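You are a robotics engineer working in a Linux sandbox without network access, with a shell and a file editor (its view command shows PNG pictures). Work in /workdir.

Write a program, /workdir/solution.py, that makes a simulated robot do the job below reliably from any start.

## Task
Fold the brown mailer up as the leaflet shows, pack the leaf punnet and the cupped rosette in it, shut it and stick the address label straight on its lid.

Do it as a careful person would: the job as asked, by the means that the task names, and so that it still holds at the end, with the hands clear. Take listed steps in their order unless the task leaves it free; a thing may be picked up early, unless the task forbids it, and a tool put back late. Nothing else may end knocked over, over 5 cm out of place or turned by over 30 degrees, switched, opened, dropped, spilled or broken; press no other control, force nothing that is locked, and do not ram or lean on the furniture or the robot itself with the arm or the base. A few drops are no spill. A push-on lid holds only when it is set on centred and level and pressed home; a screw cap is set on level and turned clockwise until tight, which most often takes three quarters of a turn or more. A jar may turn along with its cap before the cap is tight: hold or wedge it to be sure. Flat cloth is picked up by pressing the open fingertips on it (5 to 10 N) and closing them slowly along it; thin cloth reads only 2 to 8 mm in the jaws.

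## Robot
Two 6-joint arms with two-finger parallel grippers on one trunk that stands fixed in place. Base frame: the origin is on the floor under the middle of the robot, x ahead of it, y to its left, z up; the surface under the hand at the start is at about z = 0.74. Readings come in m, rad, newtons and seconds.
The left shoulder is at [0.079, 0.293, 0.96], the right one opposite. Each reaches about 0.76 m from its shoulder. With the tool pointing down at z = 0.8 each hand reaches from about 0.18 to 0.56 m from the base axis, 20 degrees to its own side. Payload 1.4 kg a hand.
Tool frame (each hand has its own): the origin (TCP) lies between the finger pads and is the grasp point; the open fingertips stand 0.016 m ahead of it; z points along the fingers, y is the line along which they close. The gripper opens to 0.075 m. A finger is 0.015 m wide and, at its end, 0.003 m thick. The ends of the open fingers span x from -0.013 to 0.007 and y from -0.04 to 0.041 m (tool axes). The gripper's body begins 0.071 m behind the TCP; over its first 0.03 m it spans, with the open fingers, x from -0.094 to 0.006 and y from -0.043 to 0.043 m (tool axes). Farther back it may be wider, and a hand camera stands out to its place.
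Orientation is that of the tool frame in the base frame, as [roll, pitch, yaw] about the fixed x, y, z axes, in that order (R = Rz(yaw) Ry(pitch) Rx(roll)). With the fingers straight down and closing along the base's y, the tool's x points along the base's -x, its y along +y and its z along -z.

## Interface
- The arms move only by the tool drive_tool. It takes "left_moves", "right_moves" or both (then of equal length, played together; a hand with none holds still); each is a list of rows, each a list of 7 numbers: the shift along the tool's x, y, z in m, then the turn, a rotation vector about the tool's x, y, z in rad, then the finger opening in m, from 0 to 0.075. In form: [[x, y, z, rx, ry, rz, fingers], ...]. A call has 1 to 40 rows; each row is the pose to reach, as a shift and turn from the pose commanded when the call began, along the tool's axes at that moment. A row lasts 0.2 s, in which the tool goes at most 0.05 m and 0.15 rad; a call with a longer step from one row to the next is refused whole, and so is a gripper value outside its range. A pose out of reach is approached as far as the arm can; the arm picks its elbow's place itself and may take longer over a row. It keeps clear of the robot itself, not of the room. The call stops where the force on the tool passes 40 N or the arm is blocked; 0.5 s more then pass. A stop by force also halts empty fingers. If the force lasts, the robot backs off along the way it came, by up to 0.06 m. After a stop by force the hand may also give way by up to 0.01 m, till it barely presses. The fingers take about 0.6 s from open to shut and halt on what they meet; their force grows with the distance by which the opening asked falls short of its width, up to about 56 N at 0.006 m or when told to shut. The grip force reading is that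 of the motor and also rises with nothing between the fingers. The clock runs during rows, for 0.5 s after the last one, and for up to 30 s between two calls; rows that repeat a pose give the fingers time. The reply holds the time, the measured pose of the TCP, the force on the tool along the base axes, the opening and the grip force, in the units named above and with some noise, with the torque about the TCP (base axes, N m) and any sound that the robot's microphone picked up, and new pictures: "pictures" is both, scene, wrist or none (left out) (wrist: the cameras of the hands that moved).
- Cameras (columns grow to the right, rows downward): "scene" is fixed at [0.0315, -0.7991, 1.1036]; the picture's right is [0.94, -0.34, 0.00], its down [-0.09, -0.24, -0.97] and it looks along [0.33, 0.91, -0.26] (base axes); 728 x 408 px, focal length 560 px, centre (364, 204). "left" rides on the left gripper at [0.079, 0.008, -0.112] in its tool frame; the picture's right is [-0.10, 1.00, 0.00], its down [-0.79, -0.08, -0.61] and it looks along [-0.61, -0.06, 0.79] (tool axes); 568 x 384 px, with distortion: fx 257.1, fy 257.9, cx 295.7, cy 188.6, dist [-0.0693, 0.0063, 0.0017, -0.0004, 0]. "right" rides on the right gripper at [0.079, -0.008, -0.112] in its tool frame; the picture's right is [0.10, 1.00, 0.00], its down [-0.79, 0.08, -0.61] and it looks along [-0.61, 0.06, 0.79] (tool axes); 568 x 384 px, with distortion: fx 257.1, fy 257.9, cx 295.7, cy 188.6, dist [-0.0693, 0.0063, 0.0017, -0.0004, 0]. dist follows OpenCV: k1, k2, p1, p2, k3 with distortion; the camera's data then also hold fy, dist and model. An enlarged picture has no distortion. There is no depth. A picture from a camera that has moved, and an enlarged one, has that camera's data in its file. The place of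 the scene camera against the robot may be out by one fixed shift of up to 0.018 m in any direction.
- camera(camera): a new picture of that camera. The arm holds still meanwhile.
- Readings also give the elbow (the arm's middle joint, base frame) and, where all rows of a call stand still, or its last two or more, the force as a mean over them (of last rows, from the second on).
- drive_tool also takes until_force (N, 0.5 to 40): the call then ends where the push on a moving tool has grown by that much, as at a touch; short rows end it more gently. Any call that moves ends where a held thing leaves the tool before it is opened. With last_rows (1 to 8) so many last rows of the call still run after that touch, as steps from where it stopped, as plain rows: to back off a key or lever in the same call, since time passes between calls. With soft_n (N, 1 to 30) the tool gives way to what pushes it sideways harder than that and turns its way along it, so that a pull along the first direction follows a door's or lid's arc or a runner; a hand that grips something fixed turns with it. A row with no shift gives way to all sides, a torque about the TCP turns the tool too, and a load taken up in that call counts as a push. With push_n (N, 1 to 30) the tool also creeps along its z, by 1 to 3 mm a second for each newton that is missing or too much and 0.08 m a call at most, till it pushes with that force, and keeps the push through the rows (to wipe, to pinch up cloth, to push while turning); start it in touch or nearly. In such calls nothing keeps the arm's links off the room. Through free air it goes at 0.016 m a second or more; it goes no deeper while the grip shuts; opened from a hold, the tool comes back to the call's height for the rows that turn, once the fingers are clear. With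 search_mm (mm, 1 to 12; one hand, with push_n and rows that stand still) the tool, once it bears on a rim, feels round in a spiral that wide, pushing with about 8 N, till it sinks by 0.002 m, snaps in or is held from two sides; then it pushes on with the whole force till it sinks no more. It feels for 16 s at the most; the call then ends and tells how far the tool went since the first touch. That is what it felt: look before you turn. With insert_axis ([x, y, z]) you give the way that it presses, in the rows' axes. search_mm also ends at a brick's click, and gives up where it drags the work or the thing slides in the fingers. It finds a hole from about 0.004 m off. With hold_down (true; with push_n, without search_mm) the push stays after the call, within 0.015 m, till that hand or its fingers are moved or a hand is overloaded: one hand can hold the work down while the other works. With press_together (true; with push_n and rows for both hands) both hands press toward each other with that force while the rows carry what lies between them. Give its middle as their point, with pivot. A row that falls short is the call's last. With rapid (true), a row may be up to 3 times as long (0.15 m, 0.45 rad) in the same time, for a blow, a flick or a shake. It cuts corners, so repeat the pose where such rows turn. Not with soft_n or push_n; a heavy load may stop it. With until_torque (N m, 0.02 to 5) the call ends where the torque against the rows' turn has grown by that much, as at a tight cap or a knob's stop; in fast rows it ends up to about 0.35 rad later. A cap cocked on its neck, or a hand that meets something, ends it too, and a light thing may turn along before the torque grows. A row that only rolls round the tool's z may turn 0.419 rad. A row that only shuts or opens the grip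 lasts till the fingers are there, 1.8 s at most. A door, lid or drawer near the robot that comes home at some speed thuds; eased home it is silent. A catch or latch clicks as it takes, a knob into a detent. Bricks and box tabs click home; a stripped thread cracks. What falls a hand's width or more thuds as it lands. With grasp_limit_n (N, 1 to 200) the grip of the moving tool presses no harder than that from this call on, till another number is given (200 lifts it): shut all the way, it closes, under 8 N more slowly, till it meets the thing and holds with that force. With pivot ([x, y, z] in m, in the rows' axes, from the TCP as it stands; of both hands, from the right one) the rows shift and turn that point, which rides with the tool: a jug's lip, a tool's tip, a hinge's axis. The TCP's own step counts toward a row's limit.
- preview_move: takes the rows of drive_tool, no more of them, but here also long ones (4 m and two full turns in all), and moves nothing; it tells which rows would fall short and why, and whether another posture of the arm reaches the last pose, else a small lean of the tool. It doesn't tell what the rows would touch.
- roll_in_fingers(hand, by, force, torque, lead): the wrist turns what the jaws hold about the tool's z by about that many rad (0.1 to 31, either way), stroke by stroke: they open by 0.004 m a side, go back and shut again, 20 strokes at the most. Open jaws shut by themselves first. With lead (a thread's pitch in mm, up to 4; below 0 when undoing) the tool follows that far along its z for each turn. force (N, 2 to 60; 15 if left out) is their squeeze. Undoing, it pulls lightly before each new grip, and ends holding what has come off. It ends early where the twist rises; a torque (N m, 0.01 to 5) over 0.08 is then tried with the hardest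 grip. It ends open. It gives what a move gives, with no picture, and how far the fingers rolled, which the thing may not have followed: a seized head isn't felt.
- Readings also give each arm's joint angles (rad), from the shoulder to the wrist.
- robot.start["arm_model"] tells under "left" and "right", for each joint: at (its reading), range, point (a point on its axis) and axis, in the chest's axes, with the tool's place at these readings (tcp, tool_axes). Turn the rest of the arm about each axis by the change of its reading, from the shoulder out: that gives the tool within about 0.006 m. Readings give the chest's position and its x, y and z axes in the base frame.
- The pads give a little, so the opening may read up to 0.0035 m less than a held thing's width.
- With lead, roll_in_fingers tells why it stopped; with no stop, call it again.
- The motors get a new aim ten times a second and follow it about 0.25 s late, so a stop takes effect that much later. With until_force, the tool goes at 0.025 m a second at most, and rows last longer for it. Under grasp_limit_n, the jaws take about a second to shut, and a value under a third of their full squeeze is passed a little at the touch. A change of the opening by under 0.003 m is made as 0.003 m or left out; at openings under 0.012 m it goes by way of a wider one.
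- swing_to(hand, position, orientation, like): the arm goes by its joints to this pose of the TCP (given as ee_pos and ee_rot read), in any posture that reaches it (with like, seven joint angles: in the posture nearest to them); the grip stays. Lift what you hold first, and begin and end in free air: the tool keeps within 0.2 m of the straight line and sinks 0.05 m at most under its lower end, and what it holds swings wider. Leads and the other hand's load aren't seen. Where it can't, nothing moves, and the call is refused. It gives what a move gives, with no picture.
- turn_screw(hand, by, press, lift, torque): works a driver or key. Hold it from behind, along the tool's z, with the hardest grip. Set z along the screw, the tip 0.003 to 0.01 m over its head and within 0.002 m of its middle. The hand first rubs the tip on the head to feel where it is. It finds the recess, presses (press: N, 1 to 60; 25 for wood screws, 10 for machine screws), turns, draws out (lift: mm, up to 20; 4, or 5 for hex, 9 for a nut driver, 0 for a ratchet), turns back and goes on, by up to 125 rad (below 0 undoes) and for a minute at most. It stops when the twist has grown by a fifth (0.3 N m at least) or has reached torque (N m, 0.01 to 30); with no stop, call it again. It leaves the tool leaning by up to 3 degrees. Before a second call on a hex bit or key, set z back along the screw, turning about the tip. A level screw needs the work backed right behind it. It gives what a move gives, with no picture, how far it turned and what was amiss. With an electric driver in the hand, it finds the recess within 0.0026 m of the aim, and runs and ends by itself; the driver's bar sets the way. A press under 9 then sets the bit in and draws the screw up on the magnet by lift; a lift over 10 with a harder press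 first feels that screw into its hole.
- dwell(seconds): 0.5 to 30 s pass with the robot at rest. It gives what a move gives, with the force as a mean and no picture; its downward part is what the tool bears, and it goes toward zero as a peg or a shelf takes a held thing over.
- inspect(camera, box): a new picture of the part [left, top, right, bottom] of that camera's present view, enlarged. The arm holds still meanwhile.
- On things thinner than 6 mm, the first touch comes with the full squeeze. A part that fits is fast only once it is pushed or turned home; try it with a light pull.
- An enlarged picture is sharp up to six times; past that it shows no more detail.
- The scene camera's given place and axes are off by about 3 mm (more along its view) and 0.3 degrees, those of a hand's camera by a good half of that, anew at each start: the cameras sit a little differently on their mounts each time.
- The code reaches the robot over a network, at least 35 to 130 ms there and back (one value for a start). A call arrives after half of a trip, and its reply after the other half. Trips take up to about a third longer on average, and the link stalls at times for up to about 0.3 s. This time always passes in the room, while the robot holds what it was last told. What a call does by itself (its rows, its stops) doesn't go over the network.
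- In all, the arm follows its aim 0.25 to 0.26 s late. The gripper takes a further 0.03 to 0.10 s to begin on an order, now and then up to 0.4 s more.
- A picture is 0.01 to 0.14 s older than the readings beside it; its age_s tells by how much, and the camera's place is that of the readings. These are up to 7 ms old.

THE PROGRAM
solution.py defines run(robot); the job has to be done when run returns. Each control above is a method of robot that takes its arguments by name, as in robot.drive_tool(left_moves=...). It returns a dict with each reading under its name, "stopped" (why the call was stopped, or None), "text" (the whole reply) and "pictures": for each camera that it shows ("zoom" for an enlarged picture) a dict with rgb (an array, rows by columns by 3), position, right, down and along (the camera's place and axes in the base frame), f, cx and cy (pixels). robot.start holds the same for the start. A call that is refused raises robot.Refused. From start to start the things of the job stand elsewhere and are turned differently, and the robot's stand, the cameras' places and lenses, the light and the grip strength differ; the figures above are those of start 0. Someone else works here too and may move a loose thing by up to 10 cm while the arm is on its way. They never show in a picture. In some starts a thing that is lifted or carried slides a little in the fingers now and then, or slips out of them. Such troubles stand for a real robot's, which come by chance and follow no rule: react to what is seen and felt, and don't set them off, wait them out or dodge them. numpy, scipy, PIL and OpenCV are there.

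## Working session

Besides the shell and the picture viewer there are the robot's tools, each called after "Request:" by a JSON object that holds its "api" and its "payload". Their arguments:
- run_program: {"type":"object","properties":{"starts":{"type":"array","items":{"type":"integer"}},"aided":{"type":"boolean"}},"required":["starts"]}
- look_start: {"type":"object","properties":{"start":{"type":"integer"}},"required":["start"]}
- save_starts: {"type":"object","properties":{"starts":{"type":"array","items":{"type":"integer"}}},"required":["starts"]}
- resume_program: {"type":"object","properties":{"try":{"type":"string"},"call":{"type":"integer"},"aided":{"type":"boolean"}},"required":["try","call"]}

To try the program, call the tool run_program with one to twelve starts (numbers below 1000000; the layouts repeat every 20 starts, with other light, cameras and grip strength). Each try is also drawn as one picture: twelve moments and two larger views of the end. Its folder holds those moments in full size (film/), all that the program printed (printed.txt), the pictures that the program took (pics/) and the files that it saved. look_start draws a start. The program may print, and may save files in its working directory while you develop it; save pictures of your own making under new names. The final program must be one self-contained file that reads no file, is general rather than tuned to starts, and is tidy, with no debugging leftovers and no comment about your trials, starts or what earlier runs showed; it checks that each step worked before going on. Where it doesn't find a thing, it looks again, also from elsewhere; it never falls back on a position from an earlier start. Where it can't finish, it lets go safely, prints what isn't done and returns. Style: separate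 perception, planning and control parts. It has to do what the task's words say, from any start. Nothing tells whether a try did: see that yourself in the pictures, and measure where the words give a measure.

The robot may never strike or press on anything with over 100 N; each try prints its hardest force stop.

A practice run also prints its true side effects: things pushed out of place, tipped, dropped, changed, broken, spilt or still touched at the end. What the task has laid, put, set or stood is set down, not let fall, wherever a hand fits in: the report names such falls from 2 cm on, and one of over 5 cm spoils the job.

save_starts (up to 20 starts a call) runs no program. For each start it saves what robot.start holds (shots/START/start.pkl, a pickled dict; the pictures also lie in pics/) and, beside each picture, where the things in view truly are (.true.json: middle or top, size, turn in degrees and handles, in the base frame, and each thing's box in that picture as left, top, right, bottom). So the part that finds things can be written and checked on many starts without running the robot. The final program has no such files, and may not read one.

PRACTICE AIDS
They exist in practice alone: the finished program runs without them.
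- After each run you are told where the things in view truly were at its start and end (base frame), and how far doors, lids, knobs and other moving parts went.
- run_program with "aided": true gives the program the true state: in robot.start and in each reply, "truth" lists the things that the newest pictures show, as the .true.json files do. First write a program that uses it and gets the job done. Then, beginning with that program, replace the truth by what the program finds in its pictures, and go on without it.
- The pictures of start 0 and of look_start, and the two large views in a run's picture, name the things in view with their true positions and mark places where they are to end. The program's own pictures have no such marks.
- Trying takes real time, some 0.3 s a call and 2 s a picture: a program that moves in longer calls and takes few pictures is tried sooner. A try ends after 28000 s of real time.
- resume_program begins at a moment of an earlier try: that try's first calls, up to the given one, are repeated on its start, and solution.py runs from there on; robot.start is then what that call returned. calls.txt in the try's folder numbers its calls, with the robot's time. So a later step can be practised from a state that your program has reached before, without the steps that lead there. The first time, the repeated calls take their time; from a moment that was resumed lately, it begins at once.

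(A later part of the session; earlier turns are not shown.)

```bash
cd /workdir && wc -l src/*.py && cat src/m_job.py
```

```text
   185 src/a_geom.py
   120 src/b_body.py
    96 src/b_box.py
    44 src/b_scene.py
    90 src/c_cam.py
   197 src/d_flat.py
    95 src/d_things.py
   202 src/d_track.py
    65 src/e_plan.py
   276 src/e_stroke.py
   251 src/f_ctl.py
   238 src/g_folds.py
    40 src/h_goods.py
   141 src/i_lid.py
    47 src/j_label.py
   176 src/k_hands.py
   199 src/l_eye.py
   575 src/m_job.py
  3037 total


# ======================================================================
# The job
# ======================================================================

def usual_site(x, yaw=-90):
    return level_pose(x, 0, TABLE_TOP + CARD / 2, yaw * DEG)


class Job:
    """The steps in their order. Each is repeated, from what the pictures then show, till it has worked."""

    def __init__(self, robot):
        self.rig, self.scene, self.spring = Rig(robot), Scene(), Spring()
        self.hands = Hands(self.rig, self.scene)
        self.eye = Eye(self.hands)
        self.holds, self.latched = {}, set()

    @property
    def mailer(self):
        return self.scene.mailer

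    def stages(self):
        return {"finding the things": self.eye.survey, "raising the walls": self.raise_walls,
                "folding the sides": self.fold_sides, "packing": self.pack, "folding the wings": self.fold_wings,
                "shutting the lid": self.shut, "sticking the label on": self.label}

    def achieve(self, name, least, step):
        """Repeat a step till the crease rests at that angle or more."""
        self.repeat(f"the {name} fold", lambda: self.mailer.degrees(name) >= least, step, family(name))

    def repeat(self, what, done, step, creases=(), tries=6):
        for _ in range(tries):
            if done():
                return
            try:
                step()
            except Trouble as trouble:
                print(f"{what}: {trouble}; looking again")
                self.recover(creases)
        if not done():
            raise Trouble(f"{what} did not work")

    def recover(self, creases):
        """Let go, but for a good hold of the front wall, and measure afresh; creases that were being folded may have sprung back."""
        def sprung():
            return [self.mailer.folded(**{name: share * self.mailer.degrees(name) for name in creases[:3]}) for share in (0.55, 0)]

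        for hand in HANDS:
            if self.pinches(OTHER[hand]):
                with contextlib.suppress(Trouble):
                    self.hands.let_go(hand)
                    self.hands.press(OTHER[hand], HOLD_FORCE)
                    return self.track(hand, dict.fromkeys(creases, 25), 0.024, sprung())
        self.clear()
        self.seek(nearest_hand(self.mailer.pose), dict.fromkeys(creases, 25), sprung())
        self.clear()

    def seek(self, hand, spreads=None, others=()):
        """Measure the mailer, which may have been moved."""
        for reach in (0.04, 0.12):
            with contextlib.suppress(Trouble):
                return self.track(hand, spreads, reach, others)
        raise Trouble("the mailer is lost")

    def track(self, hand, spreads=None, reach=0.016, others=()):
        """Measure the mailer. A pinched wall and all that the latched sides hold are known to stand square."""
        square = [name for side in self.latched for name in (*side_parts(side), side + " front ear", side + " back ear", "front", "back")]
        square += ["front"] * ("front" in self.holds.values())
        self.scene.mailer, *others = (mailer.folded(**dict.fromkeys(square, 90)) for mailer in (self.mailer, *others))
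        self.eye.track(hand, (spreads or {}) | dict.fromkeys(square, 0), reach, others)

    def clear(self):
        """Let go with both hands and park them, as far as that can be done."""
        for hand in sorted(HANDS, key=self.holds.__contains__):
            if self.rig[hand].tip()[2] < 0.99 or hand in self.holds:
                self.release(hand)
        for hand in HANDS * 2:
            with contextlib.suppress(Trouble):
                self.hands.park(hand)

    def release(self, hand):
        if self.holds.pop(hand, None) == "front" and not self.latched:
            self.scene.mailer = self.mailer.placed(self.mailer.pose @ shift(0.015 * Y)).folded(front=50)
        self.hands.let_go(hand)

    def release_all(self):
        for hand in list(self.holds):
            self.release(hand)

    # ------------------------------------------------------------------ holding the mailer, and moving it

    def team(self, hand, hold, *works, without=()):
        """The other hand's hold, which keeps out of the way of this hand's strokes, and those strokes."""
        strokes = [self.hands.plan(hand, keys, NO_ARM, without) for keys in works]
        staying = max(hold[::-1], key=lambda key: np.linalg.norm(key.push))
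        staying.later_cost = staying.cost(self.hands.judge(OTHER[hand], swept(strokes), without))
        return [self.hands.plan(OTHER[hand], hold, NO_ARM, without), *strokes]

    def hold(self, stroke, panel, **options):
        self.release_all()
        self.hands.make_way(stroke)
        self.hands.follow(stroke, grasp_limit_n=50, **options)
        self.holds[stroke.hand] = panel

    def site_for(self, plan, usual):
        return choose_site(self.mailer, plan, usual, {hand: self.hands.judge(hand, NO_ARM) for hand in HANDS})

    def cost_of(self, strokes):
        return total_cost(strokes, self.hands.judge("left").things)

    def drag_for(self, plan, usual):
        """Drag the open blank to where the planned strokes are easy; tell which hand should work."""
        best, site, worker = min(((*self.site_for(partial(plan, hand), usual)[::-1], hand) for hand in HANDS), key=lambda found: found[0])
        for bother in (3, 8, 30, 60):
            here, hand = min((self.cost_of(plan(hand, self.mailer)), hand) for hand in HANDS)
            if here < min(best + bother, 100):
                return hand
            self.drag(site, worker)
        raise Trouble("the blank could not be brought to where there is room")

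    def drag(self, site, onlooker):
        for stop in way_to(self.mailer, site, self.hands.judge(onlooker).things)[0]:
            self.hands.drag(stop)
            self.hands.park(OTHER[onlooker])
            self.track(onlooker, reach=0.024)

    def pinches(self, hand):
        return self.holds.get(hand) == "front" and CARD / 3 < self.rig[hand].width < 1.6 * CARD

    def pinch_front(self, hand, later_cost):
        """Take the front wall in a way that will also suit later; if there is no room for that, first drag the blank out."""
        sprung = "front" in self.holds.values() and not self.latched
        self.release_all()
        if sprung:
            self.track(hand, {"front": 10}, 0.028)
        for dragged in (False, True):
            keys = take_front(self.mailer, hand)
            keys[-1].later_cost = later_cost
            stroke = self.hands.plan(hand, keys, NO_ARM)
            if dragged or stroke.cost < later_cost.min() + 30:
                break
            self.drag(self.site_for(lambda mailer, **options: [self.hands.plan(hand, take_front(mailer, hand), NO_ARM, **options)],
                                    usual_site(0.37))[0], hand)
        self.hold(stroke, "front")
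        self.rig.grip(hand, 0, rows=5)
        self.scene.mailer = self.mailer.placed(shift(self.rig[hand].lag() * [1, 1, 0]) @ self.mailer.pose)
        if not self.pinches(hand):
            raise Trouble("the front wall is not between the fingers")

    def bring(self, hand, site, room=NO_ARM):
        """Take the mailer to the site by its front wall and hold it down there, clear of the other arm's room."""
        arm, judge, goal = self.rig[hand], self.hands.judge(hand, room), self.mailer.placed(site).folded(front=90)
        key = take_front(goal, hand)[-1]
        kept = judge.cost((site @ inv(self.mailer.site()) @ arm.tool())[None], key.span(), goal.boxes(), key.strain())[0]
        if self.holds.get(hand) != "front" or kept > key.cost(judge).min() + 10:
            self.pinch_front(hand, key.cost(judge))
        self.hands.park(OTHER[hand])
        self.hands.transport(hand, site)
        self.hands.press(hand, HOLD_FORCE)
        self.track(OTHER[hand], {"back": 4}, 0.02)
        if abs(apply(inv(self.mailer.poses()["front"]), arm.tip())[2]) > 0.008:
            self.release(hand)
            raise Trouble("the front wall has left the fingers")

    def overfold(self, hand, name, rest, keys_for, spreads):
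        """Fold a crease so far that it should spring back to `rest`, and learn from where it does."""
        top = self.spring.top_for(name, rest)
        self.hands.do(hand, keys_for(top))
        self.scene.mailer = self.mailer.folded(**{name: rest})
        self.track(hand, {name: 15} | spreads)
        self.spring.note(name, top, self.mailer.degrees(name))

    # ------------------------------------------------------------------ the front and back walls

    def raise_walls(self):
        self.achieve("back", 8, self.scoop)
        self.achieve("back", 20, self.lift_back)
        self.achieve("front", 35, self.sweep)
        self.achieve("back", 84, self.set_back)

    def plan_scoop(self, hand, mailer, **options):
        return self.team(hand, hold_down(mailer, "base", -25 * SIDE[hand], -12, 75), scoop_back(mailer, hand), **options)

    def plan_sweep(self, hand, mailer, **options):
        return self.team(hand, rock(mailer, OTHER[hand]), sweep_front(mailer, hand), **options)

    def plan_set_back(self, hand, mailer, **options):
        hold = hold_down(mailer, OTHER[hand] + " inner", -175 * SIDE[hand], 0, 60)
        return self.team(hand, hold, push_back(mailer, hand, self.spring.top_for("back", 92)), **options)

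    def scoop(self):
        self.release_all()
        hand = self.drag_for(self.plan_scoop, usual_site(0.29))
        self.hold(self.plan_scoop(hand, self.mailer)[0], "base")
        self.track(hand, reach=0.008)
        self.hands.do(hand, scoop_back(self.mailer, hand))
        self.track(hand, {"back": 12, "lid": 8, hand + " wing": 15})

    def lift_back(self):
        hand = self.hold_flat()
        self.hands.do(hand, push_back(self.mailer, hand, 65))
        self.track(hand, {"back": 12, "lid": 8, hand + " wing": 8})

    def sweep(self):
        def plan(hand, mailer, **options):
            return self.plan_sweep(hand, mailer, **options) + self.plan_set_back(hand, mailer.folded(front=50), **options)

        self.release_all()
        hand = self.drag_for(plan, usual_site(0.345))
        before = self.mailer
        try:
            self.hold(self.plan_sweep(hand, before)[0], "back")
            self.hands.do(hand, sweep_front(before, hand))
        finally:
            self.scene.mailer = self.mailer.folded(front=50)
            self.hold(self.plan_set_back(hand, before.folded(front=50))[0], "inner")
        self.track(hand, {"front": 25, "back": 12, "lid": 5})

    def hold_flat(self):
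        """Have one hand press the blank down by a side flap; tell the other hand."""
        for holder, panel in self.holds.items():
            if panel == "inner" and self.plan_set_back(OTHER[holder], self.mailer)[1].cost < 50:
                return OTHER[holder]
        self.release_all()
        hand = self.drag_for(self.plan_set_back, usual_site(0.31))
        self.hold(self.plan_set_back(hand, self.mailer)[0], "inner")
        return hand

    def set_back(self):
        hand = self.hold_flat()
        self.overfold(hand, "back", 92, partial(push_back, self.mailer, hand), dict.fromkeys(family("back")[1:], 10) | {"front": 5})

    # ------------------------------------------------------------------ the sides

    def fold_sides(self):
        self.release_all()
        for side in sorted(HANDS, key=lambda side: sum(self.side_site(side, works)[1] for works in (ear_works, roll_works))):
            for wall in WALLS:
                self.achieve(f"{side} {wall} ear", EAR_LEAST, partial(self.set_ear, side, wall))
            self.repeat(f"the {side} wall", lambda: side in self.latched, partial(self.roll, side), side_parts(side))

    def plan_side(self, side, works, mailer, **options):
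        mailer = mailer.folded(front=90)
        return self.team(side, take_front(mailer, OTHER[side])[-1:], *works(mailer, side), **options)

    def side_site(self, side, works):
        usual = usual_site(0.39 if works is roll_works else 0.37, -90 - 7 * SIDE[side])
        return self.site_for(partial(self.plan_side, side, works), usual)

    def hold_for(self, side, works):
        """Have the other hand hold the mailer down by its front wall, at a site that suits this side's works."""
        def cost():
            held = self.holds.get(OTHER[side]) == "front"
            return self.cost_of([self.hands.plan(side, keys) for keys in works(self.mailer, side)]) if held else np.inf

        if cost() < 12:
            return
        site, best = self.side_site(side, works)
        for bother in (6, 12, 30, 60):
            if cost() < min(best + bother, 100):
                return
            self.bring(OTHER[side], site, swept(self.plan_side(side, works, self.mailer.placed(site))[1:]))
        raise Trouble("the mailer could not be brought to where there is room")

    def set_ear(self, side, wall):
        self.hold_for(side, ear_works)
        self.overfold(side, f"{side} {wall} ear", 93, partial(fold_ear, self.mailer, side, wall), {"back": 5, "lid": 4})

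    def straighten_lid(self, hand):
        self.hold_for(hand, lid_works)
        self.hands.do(hand, push_lid_back(self.mailer, hand))
        self.track(hand, {"lid": 8, "back": 5})

    def roll(self, side):
        """Roll a side in, squeeze it and push its tab home, which clicks."""
        if overhang(self.mailer, side) > 0 and not self.side_stands(side):
            self.straighten_lid(side)
        self.hold_for(side, roll_works)
        hands, parts, clicks = self.hands, side_parts(side), self.rig.clicks
        stood, stroke = self.side_stands(side), hands.plan(side, roll_side(self.mailer, side))
        if stroke.rows[0][1].opening:
            hands.follow(stroke)
        else:
            self.reach_under(stroke)
            hands.follow(stroke, approach=False, parts=slice(1, 2))
            if np.linalg.norm(self.rig[side].lag()) > 0.025:
                raise Trouble("the flap is caught on its way up")
            hands.follow(stroke, approach=False, parts=slice(2, None))
        self.scene.mailer = self.mailer.folded(**dict.fromkeys(parts, 90))
        for force in (14, 18, 22):
            self.flatten(side)
            self.stroke_down(side, force)
            if self.rig.clicks > clicks:
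                break
        self.rig.grip(side, 0.03)
        hands.do(side, press_ridge(self.mailer, side, 18), onward=True)
        if self.rig.clicks == clicks:
            self.rig.dwell(20)
        self.track(side, dict.fromkeys(parts, 12) | {"back": 5}, others=[self.mailer.folded(**dict.fromkeys(parts, 50))])
        if self.side_stands(side) and (stood or self.rig.clicks > clicks):
            self.latched.add(side)

    def side_stands(self, side):
        outer, top, inner = map(self.mailer.degrees, side_parts(side))
        return outer > 78 and top + inner > 155

    def reach_under(self, stroke):
        """Tip the held mailer while the stroke's finger gets under its side flap."""
        holder = OTHER[stroke.hand]
        low = self.rig[holder].goal
        try:
            self.hands.lift(holder, 0.026)
            self.rig.settle(holder, 0.003, 2)
            self.scene.mailer = stroke.rows[0][1].mailer
            self.hands.follow(stroke, parts=slice(1))
        finally:
            self.rig[holder].bias = np.zeros(6)
            self.hands.move(holder, low)
            self.hands.press(holder, HOLD_FORCE)

    def flatten(self, side):
        """Squeeze the rolled wall flat, which also tells where it stands. Rocking frees a tab that has caught on the base."""
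        arm, (across, along) = self.rig[side], self.mailer.pose[:3, :2].T
        self.rig.grip(side, 0, rows=6, grasp_limit_n=45)
        if arm.width > 1.25 * WALL_WIDTH:
            ways = [from_rotvec(along * SIDE[side] * angle * DEG) @ arm.goal[:3, :3] for angle in (12, -3, 14, 0)]
            self.hands.move(side, *tip_pose(np.array(ways), apply(arm.goal, TIP)))
        if not 0.7 * WALL_WIDTH < arm.width < 1.25 * WALL_WIDTH:
            raise Trouble("the wall is not flat between the jaws")
        off = across @ (arm.tip() - apply(self.mailer.pose, SIDE[side] * RIDGE * X))
        self.scene.mailer = self.mailer.placed(shift(off * across) @ self.mailer.pose)

    def stroke_down(self, side, force):
        """Let the jaws slide down the wall with a light grip, so that they draw its inner half toward the slot."""
        arm, across = self.rig[side], self.mailer.pose[:3, 0]
        astride = shift(across * (across @ arm.lag())) @ arm.goal
        self.rig.grip(side, arm.width + 0.004, rows=3, grasp_limit_n=9)
        self.rig.grip(side, 0, rows=8)
        with contextlib.suppress(Trouble):
            self.hands.move(side, shift(-0.01 * Z) @ astride, speed=0.015, push=-force * Z)
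        self.hands.press(side, 0)
        self.rig.grip(side, arm.width + 0.004, grasp_limit_n=200)
        self.hands.move(side, astride)

    # ------------------------------------------------------------------ the goods

    def plan_finish(self, held, box, **options):
        """The strokes that pack, shut and label the box; `held` is how the label will lie in the hand."""
        plan, places = partial(self.hands.plan, other_arm=NO_ARM, **options), self.scene.places
        winged = box.folded(**{side + " wing": 92 for side in HANDS})
        return [*(plan(nearest_hand(places[name]), set_in(box, good)) for name, good in GOODS.items()),
                *(stroke for side in HANDS for stroke in self.team(side, take_lid(box, OTHER[side]), fold_wing(box, side, 148), **options)),
                *self.plan_flap(winged.folded(lid=54, tuck=12), **options),
                *[plan(nearest_hand(places["label"]), lay_label(winged.folded(lid=90, tuck=90), held))] * 2]

    def place_box(self):
        label = self.scene.places["label"]
        _, held, _ = choose_label_grip(label, [self.mailer.placed(usual_site(0.39, yaw)) for yaw in (-100, -90, -80)],
                                       self.hands.judge(nearest_hand(label), NO_ARM, ["label", "feeder"]))
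        self.repeat("standing the lid upright", lambda: self.mailer.degrees("lid") < 4,
                    lambda: self.straighten_lid(OTHER[next(iter(self.holds), "left")]), ["lid"])
        site, _ = self.site_for(partial(self.plan_finish, held), usual_site(0.4))
        self.repeat("placing the box", lambda: apart(site[None], self.mailer.site())[0] < 0.5,
                    lambda: self.bring(next(iter(self.holds), "left"), site))
        self.clear()

    def pack(self):
        self.place_box()
        for name in GOODS:
            self.repeat(f"packing the {name}", lambda: name in self.scene.packed, partial(self.put_in, name))

    def put_in(self, name):
        """Find a good, and set it into the box unless it is there."""
        places = self.scene.places
        hand = self.eye.find(name)
        if not self.scene.in_box(places[name]):
            self.hands.park(OTHER[hand])
            self.track(hand)
            grasp = self.pick(hand, name)
            try:
                self.set_down(hand, name)
            except Trouble:
                self.put_back(hand, name, grasp)
                raise
            self.track(hand, reach=0.024)
            self.eye.find(name)
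        if self.scene.in_box(places[name]):
            self.scene.packed[name] = inv(self.mailer.pose) @ places.pop(name)

    def has(self, hand, name):
        return abs(self.rig[hand].width - GOODS[name].size[1]) < 0.008

    def pick(self, hand, name):
        """Take a good gently and lift it, after a last look from just above it; tell the pose of the grasp."""
        good, hands, places = GOODS[name], self.hands, self.scene.places
        frame, poise = choose_poise(good, places[name], hands.judge(hand, without=["board", name]))
        hands.go(hand, poise, OPEN)
        seen = self.eye.examine(hand, name, places[name], 0.012)
        if seen is None:
            raise Trouble(f"the {name} is no longer there")
        places[name] = seen
        grasp = max(seen @ good.turns, key=lambda T: np.trace(T.T @ frame)) @ good.grip
        for height in (0.035, 0):
            hands.move(hand, shift(height * Z) @ grasp)
            self.rig.settle(hand)
        self.rig.grip(hand, 0, rows=10, grasp_limit_n=good.squeeze)
        if not self.has(hand, name):
            raise Trouble(f"the {name} is not in the jaws")
        hands.move(hand, shift(0.06 * Z) @ grasp, carrying=True)
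        return grasp

    def set_down(self, hand, name):
        hands, packed = self.hands, self.scene.packed.values()
        before, above, near, behind, down = (key.poses()[0] for key in set_in(self.mailer, GOODS[name], packed))
        hands.go(hand, before, settle=False)
        for T, speed in ((above, 0.04), (near, 0.03)):
            if not self.has(hand, name):
                raise Trouble(f"the {name} has slipped")
            hands.move(hand, T, speed=speed, carrying=True)
            self.rig.settle(hand)
        self.scene.places[name] = down @ inv(GOODS[name].grip)
        hands.move(hand, behind, down, speed=0.015, carrying=True)
        self.leave(hand, above, before)

    def put_back(self, hand, name, grasp):
        if self.has(hand, name) and self.rig[hand].opening == 0:
            self.hands.go(hand, shift(0.045 * Z) @ grasp)
            self.hands.move(hand, grasp, speed=0.03)
            self.scene.places[name] = grasp @ inv(GOODS[name].grip)
            self.leave(hand, shift(0.06 * Z) @ grasp)

    def leave(self, hand, *way):
        """Loosen the jaws round a good, take them away and open them."""
        self.rig.grip(hand, self.rig[hand].width + 0.006)
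        self.hands.move(hand, *way)
        self.rig.grip(hand, OPEN, grasp_limit_n=200)

    # ------------------------------------------------------------------ the lid

    def fold_wings(self):
        self.seek("left", {"lid": 5})
        for side in ("right", "left"):
            self.achieve(side + " wing", 86, partial(self.set_wing, side))

    def hold_lid(self, hand):
        if self.holds.get(hand) != "lid":
            other = OTHER[hand]
            self.hold(self.team(other, take_lid(self.mailer, hand), fold_wing(self.mailer, other, 148))[0], "lid", parts=slice(-1))
            self.track(other, {"lid": 5})

    def set_wing(self, side):
        self.hold_lid(OTHER[side])
        self.overfold(side, side + " wing", 93, partial(fold_wing, self.mailer, side), {"lid": 5})

    def shut(self):
        self.repeat("shutting the lid", lambda: self.mailer.degrees("lid") >= 87, self.advance_lid, ["lid", "tuck"], 9)
        self.clear()

    def advance_lid(self):
        lid, tuck = self.mailer.degrees("lid"), self.mailer.degrees("tuck")
        if tuck < 8 or lid < 30:
            self.bend_flap()
        elif lid + tuck < 160:
            self.tuck_flap()
        else:
            self.release_all()
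            self.hands.park("left")
            self.hands.do("right", press_lid(self.mailer, "right", 16))
            self.track("right", {"lid": 6})

    def bend_flap(self):
        self.hold_lid("right")
        self.hands.park("left")
        self.hands.carry("right", "lid", self.mailer.folded(lid=LID_TILT), down=4)
        self.track("left", {"lid": 6, "tuck": 5})
        keys = lower_lid(self.mailer, "left")
        self.hands.do("left", keys[:3])
        self.release("right")
        self.hands.park("right")
        self.hands.do("left", keys[3:] + bend_tuck(self.mailer, "left"), onward=True)
        self.track("left", {"lid": 12, "tuck": 14})

    def plan_flap(self, mailer, **options):
        return self.team("left", back_box(mailer.folded(lid=36, tuck=110), "right"), tuck_in(mailer, "left"), **options)

    def tuck_flap(self):
        """The left finger guides the flap into the box, while the right one backs the box and then presses the lid."""
        hands, left, before = self.hands, self.rig["left"], self.mailer
        self.hold(self.plan_flap(before)[0], "back")
        self.scene.mailer = before
        stroke, along = hands.plan("left", tuck_in(before, "left")), before.pose[:3, 1]
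        hands.follow(stroke, braced=True, parts=slice(-1))
        inside, key = stroke.rows[-1]
        hands.move("left", inside, speed=0.02)
        hands.play({hand: [self.rig[hand].goal] * 4 for hand in HANDS}, None, dict.fromkeys(HANDS, np.zeros(3)))
        self.holds = {"left": "tuck"}
        self.scene.mailer = key.mailer.placed(shift(along * (along @ left.lag())) @ before.pose)
        hands.move("right", shift(0.02 * along) @ self.rig["right"].goal)
        pressing = hands.plan("right", press_lid(self.mailer, "right", 14))
        hands.follow(pressing, parts=slice(1))
        hands.move("left", left.goal @ shift(-0.075 * Z))
        self.holds = {}
        hands.park("left")
        hands.follow(pressing, approach=False, parts=slice(1, None))
        self.track("right", {"lid": 6, "tuck": 0}, 0.028, others=[self.mailer.folded(lid=54, tuck=62)])

    # ------------------------------------------------------------------ the label

    def label(self):
        self.repeat("the label", lambda: "label" not in self.scene.places, self.stick_label)
        self.seek("right", {"lid": 6})
        self.shut()
        wanted = self.mailer.pose @ shift(np.array([LABEL_PLACE, 0, LID_TOP]) * MM)
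        seen = self.eye.examine(self.eye.free_hand(wanted), "loose label", wanted, 0.025, [Z, (-0.4, 0, 1)], 30 * DEG)
        if seen is None or abs(yaw_of(inv(wanted) @ seen)) > 8 * DEG:
            raise Trouble("the label does not lie straight on the lid")
        self.clear()

    def stick_label(self):
        hand = self.eye.find("label")
        self.hands.park(OTHER[hand])
        held = self.peel(hand)
        self.hands.go(hand, self.hands.plan(hand, lay_label(self.mailer, held)).rows[0][0])
        self.seek(OTHER[hand])
        tool, bearings = self.rig[hand].tool(), [(-0.2, SIDE[hand] * y, 1) for y in (0.3, 0, 0.7)]
        seen = self.eye.examine(OTHER[hand], "loose label", tool @ held, 0.012, bearings, 25 * DEG)
        if seen is None:
            raise Trouble("the label is not in the jaws")
        self.hands.park(OTHER[hand])
        self.scene.places["feeder"] = self.scene.places.pop("label")
        self.lay(hand, inv(tool) @ seen)
        self.clear()

    def peel(self, hand):
        """Pinch the label's free end and peel it off its feeder; tell how it lies in the hand."""
        label, hands = self.scene.places["label"], self.hands
        grip, held, cost = choose_label_grip(label, [self.mailer], hands.judge(hand, NO_ARM, ["label", "feeder"]))
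        if cost > 100:
            raise Trouble("the label cannot be brought to the lid")
        hands.go(hand, grip @ shift(-0.05 * Z), 0.04)
        for T in (grip @ shift(-0.02 * Z), grip):
            hands.move(hand, T)
            self.rig.settle(hand)
        self.rig.grip(hand, 0, rows=6)
        ways = np.array([(0, 3, 15), (0, 12, 30), (0, 25, 50), (0, 25, 100)]) * MM
        hands.move(hand, *shift(ways @ label[:3, :3].T) @ grip, speed=0.03)
        return held

    def lay(self, hand, held):
        """Roll the label on, pin it with the other hand, slide the finger out from under it and dab it down."""
        hands, other, mailer = self.hands, OTHER[hand], self.mailer
        hands.do(hand, lay_label(mailer, held))
        pin = dab(mailer, 0, 22, 6)
        hands.do(other, [Key(mailer, "base", (15, 25, 100)), *pin[:4]])
        T = self.rig[hand].goal
        opened = [T @ shift(np.sign(T[2, 1]) * width / 2 * Y) for width in (0.004, 0.008, 0.012, 0.012, 0.012)]
        hands.play({hand: opened}, {hand: [0.004, 0.008, 0.012]})
        ways = np.array([(0, -35, 4), (30 * SIDE[hand], -40, 20), (120 * SIDE[hand], -40, 60)]) * MM
        hands.move(hand, *shift(ways @ mailer.pose[:3, :3].T) @ opened[-1], speed=0.025)
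        hands.park(hand)
        hands.do(other, pin[4:] + [key for v in (8, -6, -18, -30, 31) for key in dab(mailer, 0, v, 6)], onward=True)


def run(robot):
    job = Job(robot)
    stages = job.stages()
    try:
        for name, stage in list(stages.items()):
            stage()
            del stages[name]
    except (Trouble, robot.Refused) as trouble:
        print(f"Giving up: {trouble}. Not done: {', '.join(stages)}.")
        job.clear()
```

```bash
cd /workdir && cat src/k_hands.py src/f_ctl.py
```

```text
# ======================================================================
# Control: moves and strokes in the scene
# ======================================================================

class Hands:
    """Plans moves that keep clear of the scene, and carries them out."""

    def __init__(self, rig, scene):
        self.rig, self.scene = rig, scene

    def judge(self, hand, other_arm=None, without=()):
        other_arm = self.rig[OTHER[hand]].balls() if other_arm is None else other_arm
        return Judge(self.rig[hand], self.scene.things(without), other_arm)

    def room(self, hand, opening):
        blocks = {"table": TABLE} | TRUNK | self.scene.things() | self.scene.mailer.boxes()
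        return Room(hand, blocks, self.rig[OTHER[hand]].balls(), opening)

    def go(self, hand, T, opening=None, settle=True):
        """Go to a pose through free air. The jaws shut before they leave, or open once they have room."""
        arm = self.rig[hand]
        opening = arm.opening if opening is None else opening
        if opening < arm.opening - 0.003:
            self.rig.grip(hand, opening, rows=3)
        space = self.room(hand, max(opening, arm.width))
        way = space.way(inverse(hand, arm.goal), inverse(hand, T))
        rows = self.rig.eased(hand, self.rig.swing(hand, [forward(hand, q) for q in way]))
        gaps = [min(space.gaps(inverse(hand, row)).min(), 0.008) for row in rows]
        if not self.rig.play({hand: rows}, {hand: [arm.opening] * np.argmax(gaps) + [opening]}, {hand: np.zeros(3)}):
            raise Trouble(f"the {hand} arm was stopped on its way")
        arm.learn()
        if settle:
            self.rig.settle(hand, 0.0015, 2)
            arm.learn()
            arm.bias = np.zeros(6)

    def park(self, hand, opening=None):
        s = SIDE[hand]
        T = tip_pose(rot_z(s * 0.5) @ rot_y(-0.3) @ DOWN, [0.34, -s * 0.38, 1.02])
        if opening is not None or not np.allclose(T, self.rig[hand].goal):
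            self.go(hand, T, opening, settle=False)

    def plan(self, hand, keys, other_arm=None, without=(), onward=False):
        """A stroke through the keys; `onward`, it starts as the hand now stands."""
        arm = self.rig[hand]
        if onward:
            mailer = self.scene.mailer
            here = Key(mailer, "base", apply(inv(mailer.pose) @ arm.goal, keys[0].tool) / MM, arm.push @ mailer.pose[:3, :3],
                       arm.opening / MM)
            here.tool, here.ways, here.reached = keys[0].tool, arm.goal[None, :3, :3], True
            keys = [here, *keys]
        return Stroke(self.judge(hand, other_arm, without), keys)

    def follow(self, stroke, approach=True, braced=False, parts=slice(None), **options):
        """Carry out a stroke; `braced`, the other hand pushes back as hard as this one does sideways."""
        hand, other = stroke.hand, OTHER[stroke.hand]
        if stroke.cost > 100:
            raise Trouble(f"the {hand} hand has no room for its next stroke")
        if approach:
            self.go(hand, stroke.rows[0][0], stroke.rows[0][1].opening)
        for rows in stroke.parts()[parts]:
            poses, keys = zip(*rows)
            pushes, last = np.array([key.force() for key in keys]), keys[-1]
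            self.play({hand: poses} | ({other: [self.rig[other].goal]} if braced else {}),
                      {hand: [key.opening for key in keys]}, {hand: pushes, other: pushes * [-1, -1, 0]}, **options)
            self.scene.mailer = last.mailer
            if last.settle:
                self.rig.settle(hand)
            if last.insist:
                self.insist(hand)
            if last.wait:
                self.rig.dwell(last.wait)

    def do(self, hand, keys, onward=False, **options):
        self.follow(self.plan(hand, keys, onward=onward), not onward, **options)

    def play(self, *rows, **options):
        if not self.rig.play(*rows, **options):
            raise Trouble("a move was stopped: " + str(self.rig.reply["stopped"]))

    def insist(self, hand):
        """Push harder, against the other hand, till the stroke has got where it was meant to."""
        arm, other = self.rig[hand], self.rig[OTHER[hand]]
        way = unit(arm.push * [1, 1, 0])
        for _ in range(8):
            short = (other.lag() - arm.lag()) @ way
            if short < 0.005:
                return
            push = arm.push + way * min(1.2, 0.3 + 50 * short)
            self.play({h: [self.rig[h].goal] * 4 for h in HANDS}, None, {hand: push, other.hand: push * [-1, -1, 0]})
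        raise Trouble(f"the {hand} finger does not get on")

    def move(self, hand, *poses, speed=0.04, push=None, **options):
        """Take the fingertips straight through the poses."""
        rows = self.rig.eased(hand, self.rig.line(hand, poses, speed))
        self.play({hand: rows}, None, None if push is None else {hand: push}, **options)

    def press(self, hand, force):
        """Change gradually to a downward push of that force."""
        arm = self.rig[hand]
        self.play({hand: [arm.goal] * 5}, None, {hand: arm.push + np.outer([0.25, 0.5, 0.75, 1], -force * Z - arm.push)})

    def lift(self, hand, height):
        """Ease off and rise from where the fingers are."""
        arm = self.rig[hand]
        arm.goal = shift(arm.lag() * Z) @ arm.goal
        rows = [arm.goal] * 3 + self.rig.line(hand, [shift(height * Z) @ arm.goal], 0.06)
        self.play({hand: rows}, None, {hand: np.outer([0.6, 0.3, 0], arm.push)})

    def let_go(self, hand):
        """Ease off, open the jaws and draw them back along the fingers."""
        arm = self.rig[hand]
        with contextlib.suppress(Trouble):
            self.press(hand, 0)
        self.rig.grip(hand, max(arm.opening, arm.width + 0.006, 0.027), grasp_limit_n=200)
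        start, room = arm.goal, self.judge(hand, without=EVERYTHING)
        ends = [start @ shift(-back * Z) for back in (0.075, 0.05, 0.03)]
        ends = [T for T in ends if room.cost(T[None], arm.opening, {})[0] < 12 + room.cost(start[None], arm.opening, {})[0]]
        for T in ends[:1] + [shift(0.05 * Z) @ start]:
            with contextlib.suppress(Trouble):
                return self.move(hand, T, speed=0.06)

    def carry(self, hand, panel, goal, down=0):
        """Move with a held panel till the mailer is in the goal's state."""
        arm, start = self.rig[hand], self.scene.mailer
        grasp = inv(start.poses()[panel]) @ shift(arm.lag() * [1, 1, 0]) @ arm.goal
        self.move(hand, *(start.toward(goal, t).poses()[panel] @ grasp for t in np.arange(1, 9) / 8), speed=0.06, push=-down * Z)
        self.scene.mailer = goal

    def transport(self, hand, site, height=0.012):
        """Lift the mailer a little by its front wall, and set it down at the site, or where it is held up."""
        arm, mailer = self.rig[hand], self.scene.mailer
        self.lift(hand, height)
        self.scene.mailer = mailer.placed(shift(height * Z) @ mailer.site())
        for stop in way_to(mailer, site, self.judge(hand).things)[0]:
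            self.carry(hand, "front", mailer.placed(shift(height * Z) @ stop))
            if np.linalg.norm(arm.lag()[:2]) > 0.02:
                back = shift(arm.lag() * [1, 1, 0])
                site, arm.goal = back @ stop, back @ arm.goal
                break
        self.rig.settle(hand, 0.002, 3)
        self.move(hand, shift(-height * Z) @ arm.goal)
        arm.bias = np.zeros(6)
        self.scene.mailer = mailer.placed(site)

    def make_way(self, stroke):
        """Park the other hand if it is near the stroke."""
        other = OTHER[stroke.hand]
        if gap_between(stroke.swept(), self.rig[other].balls()) < 0.07:
            self.park(other)

    def drag(self, goal, force=DRAG_FORCE):
        """Press the blank with a fingertip of each hand and slide it to the goal."""
        start = self.scene.mailer.site()
        holds = drag_holds(self.scene.mailer, goal, {hand: self.judge(hand, NO_ARM) for hand in HANDS})
        above = {hand: shift(0.03 * Z) @ start @ holds[hand] for hand in HANDS}
        if gap_between(arm_balls("left", inverse("left", above["left"]), 0), self.rig["right"].balls()) < 0.05:
            self.park("right")
        for hand in HANDS:
            self.go(hand, above[hand], 0.0)
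        self.play({h: self.rig.eased(h, self.rig.line(h, [shift(1.5 * MM * Z) @ start @ holds[h]], 0.04)) for h in HANDS})
        self.play({h: [start @ holds[h]] * 3 for h in HANDS}, None, {h: np.outer([0.4, 0.8, 1], -force * Z) for h in HANDS})
        ways = {h: apply(goal @ holds[h], TIP) - apply(start @ holds[h], TIP) for h in HANDS}
        count = int(max(map(np.linalg.norm, ways.values())) / 0.008) + 3
        stages = [blend(start, goal, min(k / count, 1), np.zeros(3)) for k in range(1, count + 3)]
        self.play({h: [stage @ holds[h] for stage in stages] for h in HANDS}, None,
                  {h: force * (0.42 * ways[h] / (np.linalg.norm(ways[h]) + 0.002) - Z) for h in HANDS})
        for _ in range(2):
            self.play({h: [self.rig[h].goal] * 3 for h in HANDS}, None,
                      {h: self.rig[h].push - np.clip(100 * self.rig[h].lag(), -1.5, 1.5) * [1, 1, 0] for h in HANDS})
        self.scene.mailer = self.scene.mailer.placed(goal)
        ends = {h: shift(self.rig[h].lag() * [1, 1, 0]) @ self.rig[h].goal for h in HANDS}
        self.play({h: [shift(z * MM * Z) @ ends[h] for z in (0, 0, 0, 4, 12, 30, 50, 60)] for h in HANDS}, None,
                  {h: np.outer([1, 0.5, 0], -force * Z) for h in HANDS})

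# ======================================================================
# Control
# ======================================================================

OPEN = 0.075
STIFFNESS = np.array([80.0, 80.0, 80.0, 10.0, 10.0, 10.0])
FRICTION = np.array([0.38, 0.18, 0.39, 0.78, 0.78, 0.75]) * DEG
FRICTION_PER_TORQUE = np.array([0.0, 0.14, 0.12, 0.0, 0.0, 0.0]) * DEG
HABIT_SPREAD = np.r_[np.full(6, 0.25), np.full(6, 0.03), 0.07]


class Arm:
    """What is known of one arm, and the commands that make up for its friction."""

    def __init__(self, hand, reply):
        self.hand = hand
        self.calibration = Calibration(hand)
        self.commanded = read_pose(reply, hand)
        self.joints = inverse(hand, self.commanded)
        self.aim = self.joints.copy()
        self.sense = np.zeros(6)
        self.bias = np.zeros(6)
        self.push = np.zeros(3)
        self.habits, self.habit_slopes, self.lessons = np.zeros(13), np.zeros((6, 13)), []
        self.opening = self.width = reply[hand + "_grip_width"]
        self.goal = self.tool()

    def tool(self):
        """The true pose of the TCP."""
        return self.calibration.tool(self.joints, self.sense, self.load(self.joints, self.push))

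    def load(self, q, push):
        """The torque that bends each joint."""
        return gravity_torque(self.hand, q) - push_torque(self.hand, q, push)

    def lead(self, q, push):
        """How far the commands must lie beyond the joints for a push."""
        return push_torque(self.hand, q, push) * (1 / STIFFNESS + self.calibration.sag)

    def tip(self):
        return apply(self.tool(), TIP)

    def balls(self):
        return arm_balls(self.hand, inverse(self.hand, self.tool()), self.width)

    def recalibrate(self, calibration):
        self.calibration = calibration
        self.goal = calibration.tool(self.aim, 0)

    def lag(self):
        """How far the fingertips have stayed from where they were sent."""
        return self.tip() - apply(self.goal, TIP)

    def margin(self, T):
        """How far the joints' readings would be from their limits at a pose."""
        q = self.calibration.joints(T)
        return joint_margin(q - self.calibration.error(q, 0))

    def command_for(self, T, push):
        """The pose to command next so that the TCP truly goes to T and the fingertips push with that force."""
        q0 = self.calibration.joints(T)
        if joint_margin(q0) < -0.15:
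            raise Trouble(f"the {self.hand} arm cannot reach that pose")
        aim = q0 - self.calibration.error(q0, 0)
        self.sense = np.clip(self.sense + (aim - self.aim) / 0.0015, -1, 1)
        self.aim, self.goal, self.push = aim, T, np.asarray(push, float)
        friction = FRICTION + FRICTION_PER_TORQUE * np.abs(self.load(q0, self.push))
        droop = gravity_torque(self.hand, q0) / STIFFNESS
        self.habit_slopes = np.c_[np.diag(self.sense * friction), np.diag(-droop), -droop] * HABIT_SPREAD
        q = aim + self.sense * (friction + self.calibration.values[6:12]) + self.habit_slopes @ self.habits + self.bias
        q += self.lead(q0, self.push)
        return forward(self.hand, np.clip(q, JOINT_LOW + 0.004, JOINT_HIGH - 0.004))

    def shortfall(self):
        """By how much each joint's reading falls short of its aim."""
        return self.aim + self.sense * self.calibration.values[6:12] - self.joints

    def learn(self):
        """At rest in free air: refit how much more friction and droop this arm has than is usual."""
        needed = self.shortfall() + self.habit_slopes @ self.habits + self.bias
        if np.abs(self.shortfall()).max() < 2.5 * DEG:
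            self.lessons.append(np.c_[self.habit_slopes, needed] / (0.25 * DEG))
            rows = np.vstack(self.lessons)
            self.habits = np.linalg.solve(rows[:, :-1].T @ rows[:, :-1] + np.eye(13), rows[:, :-1].T @ rows[:, -1])

    def trim(self, gain=1.0, limit=np.inf):
        """Lean the commands on by what the joints fell short."""
        short = self.shortfall()
        short[np.abs(short) < 0.0012] = 0
        back = (short * self.sense < 0) | (np.abs(self.sense) < 1)
        self.sense = np.where(back & (short != 0), np.sign(short), self.sense)
        self.bias = np.clip(self.bias + gain * np.where(back, 0, short), -limit, limit)

    def start_afresh(self):
        """Take the measured pose as the commanded one, as the robot does after a stop."""
        self.commanded, self.aim = forward(self.hand, self.joints), self.joints.copy()
        self.sense, self.bias, self.push = np.zeros(6), np.zeros(6), np.zeros(3)
        self.goal = self.tool()

    def update(self, reply):
        self.joints = inverse(self.hand, read_pose(reply, self.hand))
        self.width = reply[self.hand + "_grip_width"]
        self.force = np.array(reply[self.hand + "_contact_force"])


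class Rig:
    """Moves the hands along true poses and takes pictures with true camera poses."""

    def __init__(self, robot):
        self.robot = robot
        self.arms = {h: Arm(h, robot.start) for h in HANDS}
        self.reply = robot.start
        self.lenses = {name: Picture(data) for name, data in robot.start["pictures"].items()}
        self.mounts = {hand: inv(read_pose(robot.start, hand)) @ self.lenses[hand].pose for hand in HANDS}
        self.clicks = 0

    def __getitem__(self, hand):
        return self.arms[hand]

    def play(self, tracks, openings=None, pushes=None, carrying=False, **options):
        """Run one true pose a row for each hand in `tracks`; shorter tracks wait at their end."""
        count = max(len(track) for track in tracks.values())
        commands = {}
        for hand, track in tracks.items():
            arm = self.arms[hand]
            widths = (openings or {}).get(hand, arm.opening)
            widths = list(np.atleast_1d(widths))
            forces = list(np.atleast_2d((pushes or {}).get(hand, arm.push)))
            rows = zip(*((list(items) + [items[-1]] * count)[:count] for items in (track, forces, widths)))
            commands[hand] = [(arm.command_for(T, F), float(np.clip(w, 0, OPEN))) for T, F, w in rows]
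        return self._drive(commands, carrying, options)

    def _drive(self, commands, carrying, options):
        while any(commands.values()):
            commands, moves = self._within_row_limits(commands), {}
            for hand, rows in commands.items():
                arm = self.arms[hand]
                back = inv(arm.commanded)
                moves[hand + "_moves"] = [[*map(float, untwist(back @ T)), w] for T, w in rows[:40]]
                arm.commanded, arm.opening = rows[:40][-1]
            self._take(self.robot.drive_tool(**moves, **options))
            text, done = self.reply["text"], 40
            let_go = re.search(r"stopped in row (\d+).*left the tool", text)
            if let_go and not carrying:
                count = len(next(iter(commands.values())))
                done = min(int(let_go[1]), count - 1)
                for hand, arm in self.arms.items():
                    commands.setdefault(hand, [(arm.commanded, arm.opening)] * count)
                    arm.commanded = read_pose(self.reply, hand)
            elif self.reply["stopped"] or "short" in text:
                for hand in HANDS:
                    if self.reply["stopped"]:
                        self.arms[hand].start_afresh()
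                    elif hand + " hand out of reach" in text:
                        self._anchor(hand)
                return False
            commands = {hand: rows[done:] for hand, rows in commands.items()}
        return True

    def _anchor(self, hand):
        """After a row fell short the commanded pose is unknown: make it the measured one."""
        self.arms[hand].start_afresh()
        with contextlib.suppress(self.robot.Refused):
            self._take(self.robot.swing_to(hand=hand, position=self.reply[hand + "_ee_pos"], orientation=self.reply[hand + "_ee_rot"]))

    def _within_row_limits(self, commands):
        last = {h: self.arms[h].commanded for h in commands}
        split = {h: [] for h in commands}
        for rows in zip(*commands.values()):
            steps = [untwist(inv(last[h]) @ T) for h, (T, _) in zip(commands, rows)]
            parts = int(max(max(np.linalg.norm(s[:3]) / 0.047, np.linalg.norm(s[3:]) / 0.14) for s in steps)) + 1
            for h, (T, width) in zip(commands, rows):
                split[h] += [(blend(last[h], T, k / parts, np.zeros(3)), width) for k in range(1, parts + 1)]
                last[h] = T
        return split

    def _take(self, reply):
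        self.reply = reply
        self.clicks += "heard: click" in reply["text"]
        for arm in self.arms.values():
            arm.update(reply)

    def line(self, hand, poses, speed):
        """Rows that take the fingertips straight through the given poses, at `speed` in m/s."""
        rows, last = [], self.arms[hand].goal
        for T in poses:
            way = np.linalg.norm(apply(T, TIP) - apply(last, TIP))
            turn = np.linalg.norm(to_rotvec(last[:3, :3].T @ T[:3, :3]))
            count = int(max(way / (0.2 * speed), turn / min(0.11, 1.2 * speed))) + 1
            rows += [blend(last, T, k / count) for k in range(1, count + 1)]
            last = T
        return rows

    def swing(self, hand, poses):
        """Rows that go through the given poses evenly in the joints, with a halt at each corner."""
        rows, last = [], inverse(hand, self.arms[hand].goal)
        for T in poses:
            q = inverse(hand, T)
            count = int(np.abs(q - last).max() / 0.08) + 1
            rows += rows[-1:] + [forward(hand, last + (q - last) * k / count) for k in range(1, count + 1)]
            last = q
        return rows

    def eased(self, hand, rows):
        """The same rows with a gentle end."""
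        before = rows[-2] if len(rows) > 1 else self.arms[hand].goal
        return rows[:-1] + [blend(before, rows[-1], t) for t in (0.6, 0.9, 1.0, 1.0)]

    def settle(self, hand, tolerance=0.0008, tries=4, limit=0.03):
        """Trim the commands till the fingertips are where they were sent."""
        arm = self.arms[hand]
        for _ in range(tries):
            if np.linalg.norm(arm.lag()) < tolerance:
                return True
            arm.trim(limit=limit)
            self.play({hand: [arm.goal] * 2})
        return np.linalg.norm(arm.lag()) < tolerance

    def grip(self, hand, opening, rows=4, **options):
        return self.play({hand: [self.arms[hand].goal] * rows}, {hand: opening}, **options)

    def dwell(self, seconds):
        self._take(self.robot.dwell(seconds=seconds))

    def look(self, camera, box=None):
        """A new picture, enlarged if a box is given, with the true pose of its camera."""
        if box is None:
            picture = Picture(self.robot.camera(camera=camera)["pictures"][camera])
        else:
            picture = Picture(self.robot.inspect(camera=camera, box=[int(b) for b in box])["pictures"]["zoom"])
        picture.hand = camera if camera in HANDS else None
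        if picture.hand:
            arm = self.arms[camera]
            picture.joints, picture.sense, picture.load = arm.joints, arm.sense, arm.load(arm.joints, arm.push)
            picture.mount = inv(forward(camera, arm.joints)) @ picture.pose
        picture.pose = self.camera(camera).pose
        picture.hide(self.body())
        return picture

    def body(self):
        """The balls that hide things from the cameras."""
        return np.vstack([ARM_FEET, *(np.vstack([arm.balls(), moved_balls(arm.tool(), RAIL_BALLS)])
                                      for arm in self.arms.values())])

    def camera(self, name):
        """A camera's lens, at the pose that it now has."""
        camera = copy.copy(self.lenses[name])
        if name in HANDS:
            camera.pose = self.arms[name].tool() @ self.arms[name].calibration.mount_error @ self.mounts[name]
        return camera
```

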